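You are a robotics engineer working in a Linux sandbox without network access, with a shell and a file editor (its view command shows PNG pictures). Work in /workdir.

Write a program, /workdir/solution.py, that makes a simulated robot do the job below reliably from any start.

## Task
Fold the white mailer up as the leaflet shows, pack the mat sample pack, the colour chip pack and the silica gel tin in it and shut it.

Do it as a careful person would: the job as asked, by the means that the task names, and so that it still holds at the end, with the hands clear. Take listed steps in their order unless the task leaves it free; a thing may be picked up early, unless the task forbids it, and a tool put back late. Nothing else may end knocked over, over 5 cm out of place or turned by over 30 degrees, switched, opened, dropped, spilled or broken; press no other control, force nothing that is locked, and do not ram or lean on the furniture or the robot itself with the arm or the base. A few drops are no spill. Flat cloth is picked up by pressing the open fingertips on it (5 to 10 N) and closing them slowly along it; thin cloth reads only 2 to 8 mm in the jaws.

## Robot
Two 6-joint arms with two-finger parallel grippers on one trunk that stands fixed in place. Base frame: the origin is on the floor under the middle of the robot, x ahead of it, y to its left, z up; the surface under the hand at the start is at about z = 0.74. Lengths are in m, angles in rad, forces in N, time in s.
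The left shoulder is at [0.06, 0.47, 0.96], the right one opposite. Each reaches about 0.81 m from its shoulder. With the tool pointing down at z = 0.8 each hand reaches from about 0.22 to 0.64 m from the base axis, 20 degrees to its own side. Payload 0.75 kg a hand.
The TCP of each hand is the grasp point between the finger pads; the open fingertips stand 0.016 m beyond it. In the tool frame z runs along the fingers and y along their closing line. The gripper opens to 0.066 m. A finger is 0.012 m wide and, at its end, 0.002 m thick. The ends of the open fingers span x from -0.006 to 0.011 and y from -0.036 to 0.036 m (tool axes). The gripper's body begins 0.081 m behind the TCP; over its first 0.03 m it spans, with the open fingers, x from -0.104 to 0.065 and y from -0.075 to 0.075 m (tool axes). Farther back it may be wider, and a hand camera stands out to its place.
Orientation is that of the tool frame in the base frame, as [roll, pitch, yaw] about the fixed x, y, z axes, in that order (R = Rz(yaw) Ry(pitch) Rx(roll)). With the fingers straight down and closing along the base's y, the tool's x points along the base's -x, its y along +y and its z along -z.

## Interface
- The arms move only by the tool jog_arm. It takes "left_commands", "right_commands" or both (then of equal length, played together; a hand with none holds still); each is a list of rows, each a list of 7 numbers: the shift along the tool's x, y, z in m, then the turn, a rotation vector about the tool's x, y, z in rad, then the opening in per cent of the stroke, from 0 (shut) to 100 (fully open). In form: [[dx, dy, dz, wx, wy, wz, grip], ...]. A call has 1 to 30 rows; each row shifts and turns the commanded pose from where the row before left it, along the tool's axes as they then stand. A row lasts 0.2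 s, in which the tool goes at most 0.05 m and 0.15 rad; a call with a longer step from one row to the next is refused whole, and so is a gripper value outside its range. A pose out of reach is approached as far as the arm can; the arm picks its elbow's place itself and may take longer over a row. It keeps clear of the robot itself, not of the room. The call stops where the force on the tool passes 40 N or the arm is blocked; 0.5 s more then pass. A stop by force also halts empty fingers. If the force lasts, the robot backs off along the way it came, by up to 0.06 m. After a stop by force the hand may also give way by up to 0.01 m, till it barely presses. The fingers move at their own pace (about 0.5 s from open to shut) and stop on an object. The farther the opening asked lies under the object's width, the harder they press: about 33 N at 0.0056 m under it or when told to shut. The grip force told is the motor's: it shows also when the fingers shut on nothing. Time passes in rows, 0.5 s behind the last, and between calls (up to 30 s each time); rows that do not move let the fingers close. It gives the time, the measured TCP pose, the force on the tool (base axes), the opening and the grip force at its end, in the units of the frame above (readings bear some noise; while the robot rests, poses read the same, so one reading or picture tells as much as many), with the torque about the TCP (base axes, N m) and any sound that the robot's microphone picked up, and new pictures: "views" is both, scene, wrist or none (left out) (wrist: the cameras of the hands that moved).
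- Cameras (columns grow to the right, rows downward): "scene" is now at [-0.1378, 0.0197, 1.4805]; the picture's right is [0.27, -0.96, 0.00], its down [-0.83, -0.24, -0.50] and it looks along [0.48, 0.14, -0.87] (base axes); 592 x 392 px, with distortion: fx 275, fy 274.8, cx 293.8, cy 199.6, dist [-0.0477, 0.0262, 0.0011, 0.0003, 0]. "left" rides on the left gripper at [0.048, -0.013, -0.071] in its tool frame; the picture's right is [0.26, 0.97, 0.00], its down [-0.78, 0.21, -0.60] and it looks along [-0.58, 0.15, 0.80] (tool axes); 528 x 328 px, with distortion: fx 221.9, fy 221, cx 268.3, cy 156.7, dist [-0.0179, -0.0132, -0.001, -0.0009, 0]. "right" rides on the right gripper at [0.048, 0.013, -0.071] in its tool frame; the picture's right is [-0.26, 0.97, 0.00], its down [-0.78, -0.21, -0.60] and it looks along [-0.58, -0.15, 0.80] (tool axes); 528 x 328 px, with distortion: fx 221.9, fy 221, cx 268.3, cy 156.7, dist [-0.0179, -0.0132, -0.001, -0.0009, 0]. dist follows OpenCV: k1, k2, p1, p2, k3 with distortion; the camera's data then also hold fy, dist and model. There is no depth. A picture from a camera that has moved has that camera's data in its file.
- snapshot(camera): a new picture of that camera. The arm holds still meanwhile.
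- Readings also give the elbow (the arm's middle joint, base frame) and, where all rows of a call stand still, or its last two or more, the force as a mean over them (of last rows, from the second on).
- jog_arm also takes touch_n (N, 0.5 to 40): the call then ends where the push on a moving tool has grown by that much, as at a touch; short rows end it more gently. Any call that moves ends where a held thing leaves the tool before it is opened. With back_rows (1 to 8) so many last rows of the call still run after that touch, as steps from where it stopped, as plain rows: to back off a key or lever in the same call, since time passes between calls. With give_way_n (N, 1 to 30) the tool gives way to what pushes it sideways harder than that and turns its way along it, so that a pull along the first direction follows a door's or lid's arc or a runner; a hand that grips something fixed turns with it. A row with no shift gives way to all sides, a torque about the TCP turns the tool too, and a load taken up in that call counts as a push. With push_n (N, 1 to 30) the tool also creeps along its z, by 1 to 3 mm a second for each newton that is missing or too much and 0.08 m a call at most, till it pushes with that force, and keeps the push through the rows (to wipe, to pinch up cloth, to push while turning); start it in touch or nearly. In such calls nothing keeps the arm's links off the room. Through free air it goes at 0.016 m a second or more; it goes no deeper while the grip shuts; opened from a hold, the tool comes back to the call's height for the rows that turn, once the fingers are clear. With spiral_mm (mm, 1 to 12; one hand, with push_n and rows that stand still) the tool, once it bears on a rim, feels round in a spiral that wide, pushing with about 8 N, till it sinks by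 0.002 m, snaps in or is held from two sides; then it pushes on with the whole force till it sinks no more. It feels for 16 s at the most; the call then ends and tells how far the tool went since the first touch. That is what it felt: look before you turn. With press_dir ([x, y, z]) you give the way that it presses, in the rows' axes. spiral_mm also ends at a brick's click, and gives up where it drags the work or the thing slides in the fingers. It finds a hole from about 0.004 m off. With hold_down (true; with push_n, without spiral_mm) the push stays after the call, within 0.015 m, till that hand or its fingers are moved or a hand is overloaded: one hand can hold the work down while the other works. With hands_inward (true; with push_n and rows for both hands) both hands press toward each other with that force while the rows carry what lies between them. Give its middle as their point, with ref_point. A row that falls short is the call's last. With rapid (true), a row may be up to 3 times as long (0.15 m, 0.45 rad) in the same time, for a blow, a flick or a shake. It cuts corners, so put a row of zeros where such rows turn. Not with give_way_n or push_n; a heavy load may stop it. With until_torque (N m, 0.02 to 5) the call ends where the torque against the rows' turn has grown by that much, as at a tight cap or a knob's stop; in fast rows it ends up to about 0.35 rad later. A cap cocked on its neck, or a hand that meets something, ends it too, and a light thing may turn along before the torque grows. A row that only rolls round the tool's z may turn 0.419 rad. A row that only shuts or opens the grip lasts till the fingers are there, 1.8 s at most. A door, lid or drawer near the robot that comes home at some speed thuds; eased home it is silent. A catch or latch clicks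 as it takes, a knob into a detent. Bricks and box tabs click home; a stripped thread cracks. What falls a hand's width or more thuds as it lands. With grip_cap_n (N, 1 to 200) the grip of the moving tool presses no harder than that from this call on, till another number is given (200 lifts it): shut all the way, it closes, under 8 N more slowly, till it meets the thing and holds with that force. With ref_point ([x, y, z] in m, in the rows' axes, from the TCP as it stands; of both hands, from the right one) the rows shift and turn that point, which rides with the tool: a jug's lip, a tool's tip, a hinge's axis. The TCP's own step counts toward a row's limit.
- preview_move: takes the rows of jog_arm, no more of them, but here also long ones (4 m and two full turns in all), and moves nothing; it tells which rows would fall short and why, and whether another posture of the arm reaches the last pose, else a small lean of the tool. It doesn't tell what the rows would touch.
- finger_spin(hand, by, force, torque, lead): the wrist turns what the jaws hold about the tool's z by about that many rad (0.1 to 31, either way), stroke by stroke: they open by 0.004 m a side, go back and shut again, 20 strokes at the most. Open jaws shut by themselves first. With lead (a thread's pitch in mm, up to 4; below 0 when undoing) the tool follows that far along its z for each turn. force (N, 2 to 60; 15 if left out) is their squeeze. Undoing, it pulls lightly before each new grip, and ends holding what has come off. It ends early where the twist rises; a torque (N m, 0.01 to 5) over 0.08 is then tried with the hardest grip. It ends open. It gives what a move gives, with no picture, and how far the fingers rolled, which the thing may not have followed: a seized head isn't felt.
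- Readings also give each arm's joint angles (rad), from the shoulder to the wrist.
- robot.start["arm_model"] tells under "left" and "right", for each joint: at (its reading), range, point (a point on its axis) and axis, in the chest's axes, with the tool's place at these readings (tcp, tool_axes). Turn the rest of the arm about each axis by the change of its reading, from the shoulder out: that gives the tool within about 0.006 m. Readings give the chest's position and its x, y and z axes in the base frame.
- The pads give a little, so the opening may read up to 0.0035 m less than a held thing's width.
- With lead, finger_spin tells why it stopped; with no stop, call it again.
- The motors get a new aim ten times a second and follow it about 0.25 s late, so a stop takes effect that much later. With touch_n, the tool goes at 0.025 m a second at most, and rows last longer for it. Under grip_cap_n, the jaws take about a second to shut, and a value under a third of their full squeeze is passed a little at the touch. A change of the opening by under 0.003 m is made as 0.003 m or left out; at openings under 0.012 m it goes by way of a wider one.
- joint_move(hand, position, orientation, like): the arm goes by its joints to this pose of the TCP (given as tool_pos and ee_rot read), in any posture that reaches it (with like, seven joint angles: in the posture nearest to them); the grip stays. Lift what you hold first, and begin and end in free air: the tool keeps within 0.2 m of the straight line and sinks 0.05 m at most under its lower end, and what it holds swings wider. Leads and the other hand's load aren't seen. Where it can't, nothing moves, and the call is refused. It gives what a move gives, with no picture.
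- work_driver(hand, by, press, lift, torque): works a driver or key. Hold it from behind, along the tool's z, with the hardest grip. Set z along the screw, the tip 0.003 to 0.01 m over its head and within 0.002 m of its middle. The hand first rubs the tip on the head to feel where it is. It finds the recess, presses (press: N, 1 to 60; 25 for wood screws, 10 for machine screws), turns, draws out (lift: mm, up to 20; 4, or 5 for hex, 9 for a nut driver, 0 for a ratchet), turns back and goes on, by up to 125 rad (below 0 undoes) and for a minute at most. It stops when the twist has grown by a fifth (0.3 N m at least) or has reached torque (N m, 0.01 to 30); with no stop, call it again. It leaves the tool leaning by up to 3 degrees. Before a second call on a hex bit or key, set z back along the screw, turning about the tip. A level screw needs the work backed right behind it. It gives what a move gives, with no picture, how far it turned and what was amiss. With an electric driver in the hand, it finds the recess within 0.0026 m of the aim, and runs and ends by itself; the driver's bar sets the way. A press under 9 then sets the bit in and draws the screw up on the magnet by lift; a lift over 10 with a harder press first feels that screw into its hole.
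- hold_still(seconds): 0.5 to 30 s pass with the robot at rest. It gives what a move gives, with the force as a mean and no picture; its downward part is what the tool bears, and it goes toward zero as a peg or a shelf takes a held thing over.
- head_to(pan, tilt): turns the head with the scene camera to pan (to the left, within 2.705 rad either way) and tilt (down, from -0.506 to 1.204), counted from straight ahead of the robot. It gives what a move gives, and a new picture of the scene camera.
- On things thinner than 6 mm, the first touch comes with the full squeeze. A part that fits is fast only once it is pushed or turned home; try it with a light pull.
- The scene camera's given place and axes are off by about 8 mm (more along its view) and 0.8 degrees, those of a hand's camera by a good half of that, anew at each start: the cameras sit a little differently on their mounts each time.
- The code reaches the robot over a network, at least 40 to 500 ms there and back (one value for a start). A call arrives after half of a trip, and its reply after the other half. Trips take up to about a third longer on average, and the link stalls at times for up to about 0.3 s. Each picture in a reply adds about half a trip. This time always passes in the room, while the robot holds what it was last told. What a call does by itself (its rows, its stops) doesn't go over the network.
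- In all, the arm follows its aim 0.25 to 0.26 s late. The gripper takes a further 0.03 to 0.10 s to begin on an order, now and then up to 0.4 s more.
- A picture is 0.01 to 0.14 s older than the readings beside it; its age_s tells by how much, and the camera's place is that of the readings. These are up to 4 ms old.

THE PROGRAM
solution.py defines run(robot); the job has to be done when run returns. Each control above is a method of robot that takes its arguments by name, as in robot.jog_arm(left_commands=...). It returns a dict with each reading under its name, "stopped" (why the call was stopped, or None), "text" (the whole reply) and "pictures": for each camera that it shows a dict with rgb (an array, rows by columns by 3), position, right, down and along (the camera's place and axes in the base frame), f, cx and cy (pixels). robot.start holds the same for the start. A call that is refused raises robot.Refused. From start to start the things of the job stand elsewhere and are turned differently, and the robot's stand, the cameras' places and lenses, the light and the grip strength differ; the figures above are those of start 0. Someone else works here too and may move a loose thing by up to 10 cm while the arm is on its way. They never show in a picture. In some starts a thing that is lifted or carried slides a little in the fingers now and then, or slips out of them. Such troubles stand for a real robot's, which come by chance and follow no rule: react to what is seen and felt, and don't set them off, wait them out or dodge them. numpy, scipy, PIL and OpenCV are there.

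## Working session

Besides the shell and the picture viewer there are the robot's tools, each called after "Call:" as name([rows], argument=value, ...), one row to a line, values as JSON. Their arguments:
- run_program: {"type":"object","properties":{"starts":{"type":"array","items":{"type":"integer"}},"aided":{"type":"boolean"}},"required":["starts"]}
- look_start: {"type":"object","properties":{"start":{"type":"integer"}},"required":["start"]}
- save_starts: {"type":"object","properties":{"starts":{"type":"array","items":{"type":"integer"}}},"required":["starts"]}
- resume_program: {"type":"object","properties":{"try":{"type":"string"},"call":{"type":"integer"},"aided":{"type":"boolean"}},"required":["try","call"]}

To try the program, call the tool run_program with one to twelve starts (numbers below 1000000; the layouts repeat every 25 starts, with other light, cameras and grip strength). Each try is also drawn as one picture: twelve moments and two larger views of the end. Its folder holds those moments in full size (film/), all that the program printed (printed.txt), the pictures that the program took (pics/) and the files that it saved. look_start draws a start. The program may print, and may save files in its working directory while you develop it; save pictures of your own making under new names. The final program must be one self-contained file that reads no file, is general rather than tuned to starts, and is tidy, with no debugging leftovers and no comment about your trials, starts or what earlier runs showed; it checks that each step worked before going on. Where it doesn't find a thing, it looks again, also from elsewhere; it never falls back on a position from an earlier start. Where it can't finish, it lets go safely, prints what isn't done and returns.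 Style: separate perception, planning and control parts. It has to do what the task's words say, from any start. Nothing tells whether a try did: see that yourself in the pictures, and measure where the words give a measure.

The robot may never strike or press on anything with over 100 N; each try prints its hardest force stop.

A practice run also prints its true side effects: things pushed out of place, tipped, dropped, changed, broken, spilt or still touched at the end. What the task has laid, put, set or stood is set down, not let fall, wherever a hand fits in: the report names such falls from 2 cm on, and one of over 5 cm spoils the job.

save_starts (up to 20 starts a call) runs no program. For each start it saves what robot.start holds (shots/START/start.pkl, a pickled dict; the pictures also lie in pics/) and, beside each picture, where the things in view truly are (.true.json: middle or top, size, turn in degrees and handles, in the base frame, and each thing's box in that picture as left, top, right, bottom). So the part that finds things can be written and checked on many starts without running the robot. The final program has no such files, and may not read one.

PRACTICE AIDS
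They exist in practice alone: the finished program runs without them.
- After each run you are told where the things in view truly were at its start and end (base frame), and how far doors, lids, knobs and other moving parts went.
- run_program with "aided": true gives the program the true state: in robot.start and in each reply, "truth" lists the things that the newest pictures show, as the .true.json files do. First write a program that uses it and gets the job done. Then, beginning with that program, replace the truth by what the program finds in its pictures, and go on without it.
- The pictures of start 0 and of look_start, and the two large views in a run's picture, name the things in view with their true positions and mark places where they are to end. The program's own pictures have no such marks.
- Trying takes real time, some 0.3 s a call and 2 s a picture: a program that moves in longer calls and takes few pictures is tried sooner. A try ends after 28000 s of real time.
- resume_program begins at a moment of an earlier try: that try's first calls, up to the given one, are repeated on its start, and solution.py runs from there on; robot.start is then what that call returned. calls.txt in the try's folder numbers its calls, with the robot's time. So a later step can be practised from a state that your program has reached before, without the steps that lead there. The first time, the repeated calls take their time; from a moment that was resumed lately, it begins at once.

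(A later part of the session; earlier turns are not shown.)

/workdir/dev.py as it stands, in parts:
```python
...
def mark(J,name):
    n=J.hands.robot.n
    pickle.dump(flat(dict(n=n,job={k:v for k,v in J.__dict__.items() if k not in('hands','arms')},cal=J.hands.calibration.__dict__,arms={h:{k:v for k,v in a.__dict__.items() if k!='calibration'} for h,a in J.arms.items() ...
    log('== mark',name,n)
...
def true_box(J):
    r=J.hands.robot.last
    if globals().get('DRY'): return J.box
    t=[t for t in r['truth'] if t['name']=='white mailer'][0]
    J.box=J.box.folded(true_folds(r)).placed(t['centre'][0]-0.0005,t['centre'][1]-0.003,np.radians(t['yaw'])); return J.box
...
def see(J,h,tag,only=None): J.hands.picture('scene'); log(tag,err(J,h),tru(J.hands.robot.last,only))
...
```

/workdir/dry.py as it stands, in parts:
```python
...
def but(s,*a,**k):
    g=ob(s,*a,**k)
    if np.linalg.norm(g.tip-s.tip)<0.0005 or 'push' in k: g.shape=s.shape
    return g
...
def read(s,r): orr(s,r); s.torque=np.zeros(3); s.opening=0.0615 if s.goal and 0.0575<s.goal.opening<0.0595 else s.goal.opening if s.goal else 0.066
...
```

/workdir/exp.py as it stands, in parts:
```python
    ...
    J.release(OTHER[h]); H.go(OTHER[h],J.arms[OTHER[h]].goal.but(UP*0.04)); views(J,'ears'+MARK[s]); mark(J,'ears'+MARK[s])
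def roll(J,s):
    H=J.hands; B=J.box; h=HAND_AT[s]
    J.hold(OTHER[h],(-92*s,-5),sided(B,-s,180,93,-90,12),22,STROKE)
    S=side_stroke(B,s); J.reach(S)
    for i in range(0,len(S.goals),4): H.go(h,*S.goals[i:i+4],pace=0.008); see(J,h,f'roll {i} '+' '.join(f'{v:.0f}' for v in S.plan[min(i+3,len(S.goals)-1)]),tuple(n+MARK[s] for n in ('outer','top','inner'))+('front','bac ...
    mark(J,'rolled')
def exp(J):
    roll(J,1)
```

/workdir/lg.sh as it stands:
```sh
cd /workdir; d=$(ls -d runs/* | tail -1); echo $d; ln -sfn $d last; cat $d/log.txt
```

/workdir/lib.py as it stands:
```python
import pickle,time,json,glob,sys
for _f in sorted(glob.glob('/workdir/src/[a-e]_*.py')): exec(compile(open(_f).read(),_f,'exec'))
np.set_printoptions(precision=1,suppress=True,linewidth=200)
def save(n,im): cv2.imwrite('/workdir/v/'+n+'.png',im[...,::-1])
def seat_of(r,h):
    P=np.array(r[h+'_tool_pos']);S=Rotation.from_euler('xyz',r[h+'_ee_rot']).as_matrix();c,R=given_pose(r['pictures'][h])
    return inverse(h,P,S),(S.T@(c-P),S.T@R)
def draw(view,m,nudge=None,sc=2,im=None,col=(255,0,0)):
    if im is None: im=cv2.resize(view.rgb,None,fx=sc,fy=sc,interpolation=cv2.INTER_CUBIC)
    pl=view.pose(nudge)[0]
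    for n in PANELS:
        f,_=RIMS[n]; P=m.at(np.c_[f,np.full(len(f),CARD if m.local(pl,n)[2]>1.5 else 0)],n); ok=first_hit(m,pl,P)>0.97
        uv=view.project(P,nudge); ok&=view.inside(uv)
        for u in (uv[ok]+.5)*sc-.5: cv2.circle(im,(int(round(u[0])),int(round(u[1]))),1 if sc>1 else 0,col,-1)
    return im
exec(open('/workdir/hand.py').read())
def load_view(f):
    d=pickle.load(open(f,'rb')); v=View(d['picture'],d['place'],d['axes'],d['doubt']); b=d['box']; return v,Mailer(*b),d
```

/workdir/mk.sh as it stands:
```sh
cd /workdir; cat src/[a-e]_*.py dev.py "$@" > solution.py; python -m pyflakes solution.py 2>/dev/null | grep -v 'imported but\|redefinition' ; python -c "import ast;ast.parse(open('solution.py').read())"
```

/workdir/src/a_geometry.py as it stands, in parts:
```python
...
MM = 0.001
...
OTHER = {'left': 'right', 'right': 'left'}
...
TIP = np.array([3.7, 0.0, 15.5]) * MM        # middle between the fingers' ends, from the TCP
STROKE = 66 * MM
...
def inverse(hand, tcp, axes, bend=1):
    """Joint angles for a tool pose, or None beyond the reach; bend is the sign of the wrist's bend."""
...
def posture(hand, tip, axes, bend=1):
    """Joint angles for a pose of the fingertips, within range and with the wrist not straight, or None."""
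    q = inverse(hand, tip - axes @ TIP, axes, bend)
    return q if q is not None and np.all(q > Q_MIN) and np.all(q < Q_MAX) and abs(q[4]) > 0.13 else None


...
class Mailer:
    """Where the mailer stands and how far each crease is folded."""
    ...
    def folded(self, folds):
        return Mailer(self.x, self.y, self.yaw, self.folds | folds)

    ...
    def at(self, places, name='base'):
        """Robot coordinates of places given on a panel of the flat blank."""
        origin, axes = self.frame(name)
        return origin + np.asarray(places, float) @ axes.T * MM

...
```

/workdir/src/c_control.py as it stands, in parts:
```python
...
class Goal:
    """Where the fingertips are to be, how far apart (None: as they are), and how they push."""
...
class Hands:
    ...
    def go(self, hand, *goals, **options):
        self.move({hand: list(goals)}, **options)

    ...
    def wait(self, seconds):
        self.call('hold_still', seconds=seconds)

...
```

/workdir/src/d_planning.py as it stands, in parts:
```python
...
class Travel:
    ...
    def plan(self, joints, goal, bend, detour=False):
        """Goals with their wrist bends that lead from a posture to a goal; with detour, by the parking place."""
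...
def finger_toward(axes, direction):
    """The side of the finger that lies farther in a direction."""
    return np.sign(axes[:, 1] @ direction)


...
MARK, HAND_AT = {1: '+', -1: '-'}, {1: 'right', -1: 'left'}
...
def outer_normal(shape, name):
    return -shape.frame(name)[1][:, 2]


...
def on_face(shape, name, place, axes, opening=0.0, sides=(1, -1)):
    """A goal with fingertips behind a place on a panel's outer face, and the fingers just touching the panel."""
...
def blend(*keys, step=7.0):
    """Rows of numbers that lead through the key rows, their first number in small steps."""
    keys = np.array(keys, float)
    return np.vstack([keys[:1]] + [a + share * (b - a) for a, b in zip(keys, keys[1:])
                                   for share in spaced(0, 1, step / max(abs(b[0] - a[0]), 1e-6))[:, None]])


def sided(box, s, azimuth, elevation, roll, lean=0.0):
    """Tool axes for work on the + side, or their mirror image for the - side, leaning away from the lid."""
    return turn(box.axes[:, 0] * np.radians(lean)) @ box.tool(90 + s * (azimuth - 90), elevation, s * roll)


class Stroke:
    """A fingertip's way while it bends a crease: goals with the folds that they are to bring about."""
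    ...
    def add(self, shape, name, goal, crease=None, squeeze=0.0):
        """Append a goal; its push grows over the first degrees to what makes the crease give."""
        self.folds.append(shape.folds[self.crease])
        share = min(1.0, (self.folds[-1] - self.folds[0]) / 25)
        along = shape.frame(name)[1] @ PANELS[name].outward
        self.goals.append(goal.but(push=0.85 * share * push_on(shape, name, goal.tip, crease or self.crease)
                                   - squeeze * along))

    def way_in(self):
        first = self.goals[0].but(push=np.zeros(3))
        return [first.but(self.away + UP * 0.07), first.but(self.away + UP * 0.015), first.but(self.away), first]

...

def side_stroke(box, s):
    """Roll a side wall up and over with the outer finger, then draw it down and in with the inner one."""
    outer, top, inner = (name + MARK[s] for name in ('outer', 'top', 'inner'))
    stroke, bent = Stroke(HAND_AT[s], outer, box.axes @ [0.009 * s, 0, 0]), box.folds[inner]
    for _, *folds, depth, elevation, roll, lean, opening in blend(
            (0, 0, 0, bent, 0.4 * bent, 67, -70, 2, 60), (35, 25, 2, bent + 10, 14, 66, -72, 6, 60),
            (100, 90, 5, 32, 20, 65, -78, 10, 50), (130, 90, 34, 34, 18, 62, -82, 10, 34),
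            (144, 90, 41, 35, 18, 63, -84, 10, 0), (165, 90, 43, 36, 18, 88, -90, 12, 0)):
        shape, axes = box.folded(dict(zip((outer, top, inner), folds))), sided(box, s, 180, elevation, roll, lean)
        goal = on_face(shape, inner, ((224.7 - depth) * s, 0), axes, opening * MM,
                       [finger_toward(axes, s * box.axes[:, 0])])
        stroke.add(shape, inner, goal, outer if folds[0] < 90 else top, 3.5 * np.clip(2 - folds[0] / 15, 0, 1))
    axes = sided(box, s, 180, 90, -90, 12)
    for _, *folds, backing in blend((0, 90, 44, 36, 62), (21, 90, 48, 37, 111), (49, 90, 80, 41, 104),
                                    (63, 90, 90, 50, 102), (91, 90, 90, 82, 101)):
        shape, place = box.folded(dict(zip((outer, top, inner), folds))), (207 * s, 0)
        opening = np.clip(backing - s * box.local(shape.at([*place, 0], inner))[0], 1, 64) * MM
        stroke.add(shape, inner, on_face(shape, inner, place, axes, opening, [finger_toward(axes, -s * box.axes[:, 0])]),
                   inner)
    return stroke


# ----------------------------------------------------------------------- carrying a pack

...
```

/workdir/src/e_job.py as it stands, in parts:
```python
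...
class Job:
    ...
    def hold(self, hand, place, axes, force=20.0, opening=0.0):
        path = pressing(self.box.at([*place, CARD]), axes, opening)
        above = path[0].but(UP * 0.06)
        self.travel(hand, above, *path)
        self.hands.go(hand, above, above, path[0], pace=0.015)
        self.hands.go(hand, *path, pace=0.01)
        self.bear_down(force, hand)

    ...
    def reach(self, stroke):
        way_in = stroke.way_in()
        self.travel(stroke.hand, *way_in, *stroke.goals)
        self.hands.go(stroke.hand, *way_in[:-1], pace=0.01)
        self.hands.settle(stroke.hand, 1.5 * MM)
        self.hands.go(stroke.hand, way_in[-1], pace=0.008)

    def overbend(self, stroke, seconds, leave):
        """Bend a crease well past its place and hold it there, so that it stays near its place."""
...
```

```bash
cd /workdir; sh lg.sh
```

```text
runs/054_start7
roll 0 15 1 22 r e[-3.4 -0.3 -0.2] F[-0.5  3.1 -3. ] box [417.   4. 741.] -90 t0 backE+=84 backE-=81 front=75 frontE+=87 inner+=28 outer+=11 top+=8
roll 4 38 3 28 r e[-0.3 -0.8 -0.3] F[ 1.  -0.7 -2.9] box [417.   4. 741.] -90 t0 backE+=84 backE-=81 front=75 frontE+=87 inner+=29 outer+=36 top+=9
roll 8 64 4 30 r e[ 1.2 -0.5  1.2] F[ 3.7 -2.7  1.6] box [417.   4. 741.] -90 t0 backE+=84 backE-=81 front=75 frontE+=87 inner+=28 outer+=63 top+=8
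roll 12 90 5 32 r e[0.  0.2 2.3] F[ 3.7 -3.1  1.7] box [417.   4. 741.] -90 t0 backE-=81 front=75 inner+=28 outer+=90 top+=8
roll 16 90 28 34 r e[-2.8  1.7  3.8] F[0.1 0.8 4.1] box [417.   4. 741.] -90 t0 backE+=101 backE-=81 front=75 frontE+=102 inner+=43 outer+=93 top+=15
roll 20 90 42 35 r e[-1.9 -1.1  1.7] F[ 3.4 -2.2  2.2] box [417.   4. 741.] -90 t0 backE+=89 backE-=81 front=75 frontE+=89 inner+=68 outer+=88 top+=12
roll 24 90 45 36 r e[-2.4 -2.4 -1.3] F[-6.   2.9  0.2] box [417.   4. 741.] -90 t0 backE+=87 backE-=81 front=75 frontE+=87 inner+=81 outer+=83 top+=11
roll 28 90 64 39 r e[-3.8 -0.9  9.1] F[ 5.1 -5.5 15.6] box [417.   4. 741.] -90 t0 backE+=87 backE-=81 front=75 frontE+=87 inner+=87 outer+=84 top+=10
roll 32 90 90 50 r e[-13.   12.   31.9] F[-2.7  1.  24.2] box [417.   4. 741.] -90 t0 backE+=106 backE-=81 front=73 frontE+=109 inner+=49 outer+=93 top+=60
   ! 349 stopped in row 4 (right hand): the force on the tool passed its limit at 44 N (the readings are from after the stop); the commanded pose is now the measured one
    ~~~~^^^^^
  File "solution.py", line 1439, in roll
    for i in range(0,len(S.goals),4): H.go(h,*S.goals[i:i+4],pace=0.008); see(J,h,f'roll {i} '+' '.join(f'{v:.0f}' for v in S.plan[min(i+3,len(S.goals)-1)]),tuple(n+MARK[s] for n in ('outer','top','inner'))+('front','back'))
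                                      ~~~~^^^^^^^^^^^^^^^^^^^^^^^^^^^^^^
  File "solution.py", line 755, in go
    self.move({hand: list(goals)}, **options)
    ~~~~~~~~~^^^^^^^^^^^^^^^^^^^^^^^^^^^^^^^^
  File "solution.py", line 752, in move
    self.check(reply, rows)
    ~~~~~~~~~~^^^^^^^^^^^^^
  File "solution.py", line 728, in check
    raise Trouble(f'a move ended early: {reply["stopped"] or "out of reach"}')
<run_path>.Trouble: a move ended early: stopped in row 4 (right hand): the force on the tool passed its limit at 44 N (the readings are from after the stop); the commanded pose is now the measured one

calls 349 time 30
```

```bash
cd /workdir; python - <<'E'
p='/workdir/src/d_planning.py'; s=open(p).read()
a=s.index("def side_stroke"); b=s.index("# ----------------------------------------------------------------------- carrying")
s=s[:a]+'''def side_names(s):
    return [name + MARK[s] for name in ('outer', 'top', 'inner')]


def raising_stroke(box, s):
    """Scoop a side wall up with the outer finger, and start its roll."""
    outer, top, inner = side_names(s)
    stroke, bent = Stroke(HAND_AT[s], outer, box.axes @ [0.009 * s, 0, 0]), box.folds[inner]
    for _, *folds, depth, elevation, roll, lean, opening in blend(
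            (0, 0, 0, bent, 0.4 * bent, 67, -70, 2, 60), (25, 12, 6, max(bent, 27), 14, 66, -72, 6, 60),
            (100, 90, 8, 29, 20, 65, -78, 10, 50), (120, 91, 12, 45, 19, 62, -82, 10, 36),
            (140, 90, 12, 66, 18, 62, -84, 10, 30)):
        shape, axes = box.folded(dict(zip((outer, top, inner), folds))), sided(box, s, 180, elevation, roll, lean)
        goal = on_face(shape, inner, ((224.7 - depth) * s, 0), axes, opening * MM,
                       [finger_toward(axes, s * box.axes[:, 0])])
        stroke.add(shape, inner, goal, outer if folds[0] < 90 else top, 3.5 * np.clip(2 - folds[0] / 15, 0, 1))
    return stroke


def rolling_stroke(box, s):
    """Push a raised side wall over and down with the inner finger, while the outer one backs it."""
    names, outward = side_names(s), s * box.axes[:, 0]
    rest = [box.folds[name] for name in names]
    stroke = Stroke(HAND_AT[s], names[0], 0.02 * outer_normal(box, names[2]))
    for _, *folds, reach, elevation, slack in blend(
            (0, *rest, 40, 56, 25), (45, 89, rest[1] + 3, rest[2] + 8, 40, 61, 15),
            (80, 90, max(rest[1] + 5, 11), max(rest[2] + 10, 79), 40, 66, 3),
            (110, 90, max(rest[1], 22), 120 - max(rest[1], 22), 40, 72, 0), (140, 90, 55, 95, 42, 80, 0),
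            (165, 90, 88, 86, 45, 88, 0)):
        shape, axes = box.folded(dict(zip(names, folds))), sided(box, s, 180, elevation, -90, 12)
        side = finger_toward(axes, -outward)
        pusher = on_face(shape, names[2], ((166.2 + reach) * s, 0), axes, 0.0, [side]).tip
        across, normal = -side * axes[:, 1], outer_normal(shape, names[0])
        room = (shape.at([130 * s, 0, 0], names[0]) - pusher) @ normal + slack * MM
        opening = np.clip(room / max(across @ normal, 0.1), 0.013, STROKE)
        stroke.add(shape, names[2], Goal(pusher + across * opening / 2, axes, opening), names[2])
        backing = 5.0 * np.clip((sum(folds) - 180) / 50, 0, 1)
        stroke.goals[-1].push -= backing * outward
    return stroke


'''+s[b:]
open(p,'w').write(s)
p='/workdir/exp.py'; s=open(p).read()
a=s.index("def roll(")
s=s[:a]+'''def roll(J,s):
    H=J.hands; B=J.box; h=HAND_AT[s]; only=tuple(side_names(s))+('front','back')
    J.hold(OTHER[h],(-92*s,-5),sided(B,-s,180,93,-90,12),22,STROKE)
    S=raising_stroke(B,s); J.reach(S); J.overbend(S,10,[(25*s,0,5),(40*s,0,40)]); see(J,h,'raised',only); J.box=J.box.folded({'top'+MARK[s]:7,'inner'+MARK[s]:38}); B=true_box(J); mark(J,'raised')
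    S=rolling_stroke(B,s); J.reach(S)
    for i in range(0,len(S.goals),4): H.go(h,*S.goals[i:i+4],pace=0.008); see(J,h,f'roll {i} '+' '.join(f'{v:.0f}' for v in S.plan[min(i+3,len(S.goals)-1)])+f' w{J.arms[h].opening*1000:.0f}',only)
    g=J.arms[h].goal; H.go(h,g.but(opening=0)); H.wait(3); see(J,h,f'squeeze w{J.arms[h].opening*1000:.1f}',only); mark(J,'squeezed')
    H.go(h,g.but(opening=0.04,push=np.zeros(3))); H.wait(2); see(J,h,'open',only)
def exp(J):
    roll(J,1)
'''
open(p,'w').write(s)
E
sh mk.sh exp.py; python dry.py | grep -v 'pinch_up.*tip/\|bear_down\|release' | grep -v 'ear.:-*[01]@[0-9]*$'
```

```text
Traceback (most recent call last):
  File "solution.py", line 1396, in run
    try: exp(J)
         ~~~^^^
  File "solution.py", line 1463, in exp
    roll(J,1)
    ~~~~^^^^^
  File "solution.py", line 1458, in roll
    S=rolling_stroke(B,s); J.reach(S)
                           ~~~~~~~^^^
  File "solution.py", line 1306, in reach
    self.travel(stroke.hand, *way_in, *stroke.goals)
    ~~~~~~~~~~~^^^^^^^^^^^^^^^^^^^^^^^^^^^^^^^^^^^^^
  File "solution.py", line 1155, in travel
    for station, station_bend in travel.plan(arm.joints, goal, bend, detour):
                                 ~~~~~~~~~~~^^^^^^^^^^^^^^^^^^^^^^^^^^^^^^^^
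  File "solution.py", line 854, in plan
    raise Trouble(f'the {self.hand} hand does not reach {np.round(goal.tip, 3)}')
Trouble: the right hand does not reach [ 0.4 -0.2  0.9]
```

Call:
resume_program(try="053_start7", call=319, aided=true)

```text
start 7: the program ran to its end; ended at 757 s after 20 calls; force stops 0; side effects: sm box is still touched; picture: runs/055_start7/film.png
truly, at the start (base frame, m): white mailer middle [0.354, 0.041, 0.741], turned -92.0 degrees; mat sample pack middle [0.621, -0.254, 0.748], turned 118.0 degrees; white mailer inside top [0.358, 0.041, 0.743], turned -92.0 degrees; colour chip pack middle [0.417, 0.331, 0.748], turned -97.0 degrees; silica gel tin middle [0.554, 0.305, 0.748], turned -56.0 degrees; white mailer left inner wall middle [0.36, 0.237, 0.741], turned to 0.0 degrees (shut 90.0, open 0.0); white mailer right front ear middle [0.269, -0.075, 0.741], turned to -0.0 degrees (shut 90.0, open 0.0); white mailer right outer wall middle [0.351, -0.088, 0.741], turned to -0.0 degrees (shut 90.0, open 0.0); white mailer left wall top middle [0.359, 0.204, 0.741], turned to 0.0 degrees (shut 90.0, open 0.0); white mailer right wall top middle [0.35, -0.122, 0.741], turned to 0.0 degrees (shut 90.0, open 0.0); white mailer right inner wall middle [0.349, -0.155, 0.741], turned to 0.0 degrees (shut 90.0, open 0.0); white mailer front wall middle [0.272, 0.043, 0.741], turned to -0.0 degrees (shut 90.0, open 0.0); white mailer left back ear middle [0.439, 0.156, 0.741], turned to 0.0 degrees (shut 90.0, open 0.0); white mailer left outer wall middle [0.358, 0.17, 0.741], turned to -0.0 degrees (shut 90.0, open 0.0); white mailer left lid wing middle [0.522, 0.145, 0.741], turned to 0.0 degrees (shut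 90.0, open 0.0); white mailer right back ear middle [0.433, -0.079, 0.741], turned to 0.0 degrees (shut 90.0, open 0.0)
truly, at the end (base frame, m): white mailer middle [0.416, 0.004, 0.741], turned -90.0 degrees; mat sample pack middle [0.424, -0.427, 0.748], turned 0.0 degrees; white mailer inside top [0.42, 0.004, 0.743], turned -90.0 degrees; colour chip pack middle [0.417, 0.331, 0.748], turned -97.0 degrees; silica gel tin middle [0.554, 0.305, 0.748], turned -56.0 degrees; white mailer left outer wall middle [0.416, 0.133, 0.741], turned to 0.0 degrees (shut 90.0, open 0.0); white mailer left front ear middle [0.356, 0.122, 0.769], turned to -0.6 degrees (shut 90.0, open 0.0); white mailer left back ear middle [0.455, 0.103, 0.776], turned to 80.6 degrees (shut 90.0, open 0.0); white mailer left wall top middle [0.417, 0.167, 0.742], turned to 1.0 degrees (shut 90.0, open 0.0); white mailer right inner wall middle [0.416, -0.191, 0.747], turned to 12.4 degrees (shut 90.0, open 0.0); white mailer right wall top middle [0.416, -0.159, 0.742], turned to -1.5 degrees (shut 90.0, open 0.0); white mailer right front ear middle [0.378, -0.092, 0.776], turned to 87.3 degrees (shut 90.0, open 0.0); white mailer right outer wall middle [0.416, -0.125, 0.742], turned to 0.2 degrees (shut 90.0, open 0.0); white mailer front wall middle [0.356, 0.004, 0.771], turned to 74.8 degrees (shut 90.0, open 0.0); white mailer left inner wall middle [0.417, 0.199, 0.751], turned to 16.7 degrees (shut 90.0, open 0.0); white mailer right back ear middle [0.455, -0.093, 0.776], turned to 84.5 degrees (shut 90.0, open 0.0)
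truly, parts that move: white mailer left inner wall turns from 90 (shut) to 0 (open) degrees: 0 at the start, 0 to 16.7 on the way, 16.7 at the end; white mailer right front ear turns from 90 (shut) to 0 (open) degrees: -0 at the start, -0 to 87.4 on the way, 87.3 at the end; white mailer right outer wall turns from 90 (shut) to 0 (open) degrees: -0 at the start, -0 to 0.5 on the way, 0.2 at the end; white mailer left wall top turns from 90 (shut) to 0 (open) degrees: 0 at the start, 0 to 1 on the way, 1 at the end; white mailer right wall top turns from 90 (shut) to 0 (open) degrees: 0 at the start, -5.4 to 0.4 on the way, -1.5 at the end; white mailer right inner wall turns from 90 (shut) to 0 (open) degrees: 0 at the start, 0 to 16.5 on the way, 12.4 at the end; white mailer front wall turns from 90 (shut) to 0 (open) degrees: -0 at the start, -0 to 74.8 on the way, 74.8 at the end; white mailer left back ear turns from 90 (shut) to 0 (open) degrees: 0 at the start, 0 to 80.7 on the way, 80.6 at the end
```

```bash
cd /workdir; sh lg.sh
```

```text
runs/055_start7
held outer+ r e[-0.1 -1.7 -3.3] F[ 1.1 -1.2  1. ] box [416.   4. 741.] -90 t0 back=74 front=75 inner-=17 lid=9 top-=1 wing+=5
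raised r e[ 0.8  1.1 -1.6] F[-1.2  1.9 -2.3] box [416.   4. 741.] -90 t0 back=74 backE+=84 front=75 frontE+=87 inner+=12
== mark raised 333
~~^^^
  File "solution.py", line 1463, in exp
    roll(J,1)
    ~~~~^^^^^
  File "solution.py", line 1459, in roll
    for i in range(0,len(S.goals),4): H.go(h,*S.goals[i:i+4],pace=0.008); see(J,h,f'roll {i} '+' '.join(f'{v:.0f}' for v in S.plan[min(i+3,len(S.goals)-1)])+f' w{J.arms[h].opening*1000:.0f}',only)
                                      ~~~~^^^^^^^^^^^^^^^^^^^^^^^^^^^^^^
  File "solution.py", line 755, in go
    self.move({hand: list(goals)}, **options)
    ~~~~~~~~~^^^^^^^^^^^^^^^^^^^^^^^^^^^^^^^^
  File "solution.py", line 745, in move
    postures = [self.arms[hand].aim] + [self.arms[hand].solve(goal) for goal in goals]
                                        ~~~~~~~~~~~~~~~~~~~~~^^^^^^
  File "solution.py", line 656, in solve
    raise Trouble(f'the {self.hand} hand does not reach {np.round(goal.tip, 3)}')
<run_path>.Trouble: the right hand does not reach [ 0.4 -0.1  0.8]

calls 339 time 24
```

```bash
cd /workdir; tail -22 runs/055_start7/calls.txt | cut -c1-260; echo; sed -n '320,336p' runs/054_start7/calls.txt | cut -c1-260; ls runs/055_start7/film
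```

```text
318 707.5 s joint_move
319 704.5 s snapshot
320 706.9 s joint_move
321 709.0 s jog_arm
322 710.7 s jog_arm
323 712.0 s jog_arm
324 713.3 s jog_arm
325 717.4 s joint_move
326 719.9 s jog_arm
327 721.0 s jog_arm
328 727.7 s jog_arm
329 730.3 s jog_arm
330 740.9 s hold_still
331 741.1 s snapshot
332 745.1 s jog_arm
333 745.3 s snapshot
334 750.2 s joint_move
335 752.9 s jog_arm
336 753.8 s jog_arm
337 754.6 s jog_arm
338 755.5 s jog_arm
339 756.8 s jog_arm

320 706.9 s joint_move
321 709.0 s jog_arm
322 710.8 s jog_arm
323 712.0 s jog_arm
324 713.3 s jog_arm
325 716.1 s joint_move
326 718.6 s jog_arm
327 719.5 s jog_arm
328 720.3 s jog_arm
329 721.2 s jog_arm
330 722.3 s jog_arm
331 724.4 s jog_arm
332 724.5 s snapshot
333 727.0 s jog_arm
334 727.1 s snapshot
335 729.5 s jog_arm
336 729.7 s snapshot
00_704s.png
01_704s.png
02_704s.png
03_704s.png
04_704s.png
05_741s.png
06_741s.png
07_745s.png
08_745s.png
09_745s.png
10_757s.png
11_757s.png
```

```bash
cd /workdir
cat > t.py <<'E'
exec(open('lib.py').read())
B=Mailer(0.415,0,-np.pi/2,{'inner+':17,'inner-':17,'front':80,'back':80,'lid':5,'wing+':8,'front ear+':86,'front ear-':86,'back ear+':84,'back ear-':84})
np.set_printoptions(precision=2)
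S=raising_stroke(B,1)
for b in (1,-1): print(b,[posture('right',g.tip,g.axes,b) for g in S.way_in()[:1]+S.goals[::7]])
R=B.folded({'outer+':54,'top+':7,'inner+':38}); S=rolling_stroke(R,1)
for b in (1,-1): print(b,[inverse('right',g.tip-g.axes@TIP,g.axes,b) for g in S.way_in()[:1]+S.goals[::6]])
E
python t.py
```

```text
1 [array([ 0.48,  0.39,  1.87,  0.52,  0.73, -2.69]), array([ 0.5 ,  0.56,  1.87,  0.65,  0.57, -2.83]), array([ 0.61,  0.41,  1.84,  0.5 ,  0.61, -2.64]), array([ 0.77,  0.48,  1.62,  0.33,  0.65, -2.41]), array([ 0.8 ,  0.55,  1.62,  0.44,  0.54, -2.61])]
-1 [array([ 0.48,  0.39,  1.87, -2.62, -0.73,  0.46]), array([ 0.5 ,  0.56,  1.87, -2.49, -0.57,  0.31]), array([ 0.61,  0.41,  1.84, -2.65, -0.61,  0.5 ]), array([ 0.77,  0.48,  1.62, -2.81, -0.65,  0.73]), array([ 0.8 ,  0.55,  1.62, -2.7 , -0.54,  0.53])]
1 [array([0.5 , 0.2 , 1.99, 0.77, 0.62, 3.01]), array([0.55, 0.38, 2.01, 1.04, 0.47, 2.74]), array([ 0.69,  0.45,  1.84,  0.66,  0.45, -3.05]), array([ 0.77,  0.54,  1.73,  0.37,  0.46, -2.72]), array([ 0.82,  0.6 ,  1.65,  0.09,  0.54, -2.43]), array([ 0.86,  0.68,  1.55, -0.14,  0.7 , -2.19])]
-1 [array([ 0.5 ,  0.2 ,  1.99, -2.37, -0.62, -0.13]), array([ 0.55,  0.38,  2.01, -2.1 , -0.47, -0.4 ]), array([ 0.69,  0.45,  1.84, -2.48, -0.45,  0.09]), array([ 0.77,  0.54,  1.73, -2.77, -0.46,  0.42]), array([ 0.82,  0.6 ,  1.65, -3.05, -0.54,  0.71]), array([ 0.86,  0.68,  1.55,  3.  , -0.7 ,  0.95])]
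```

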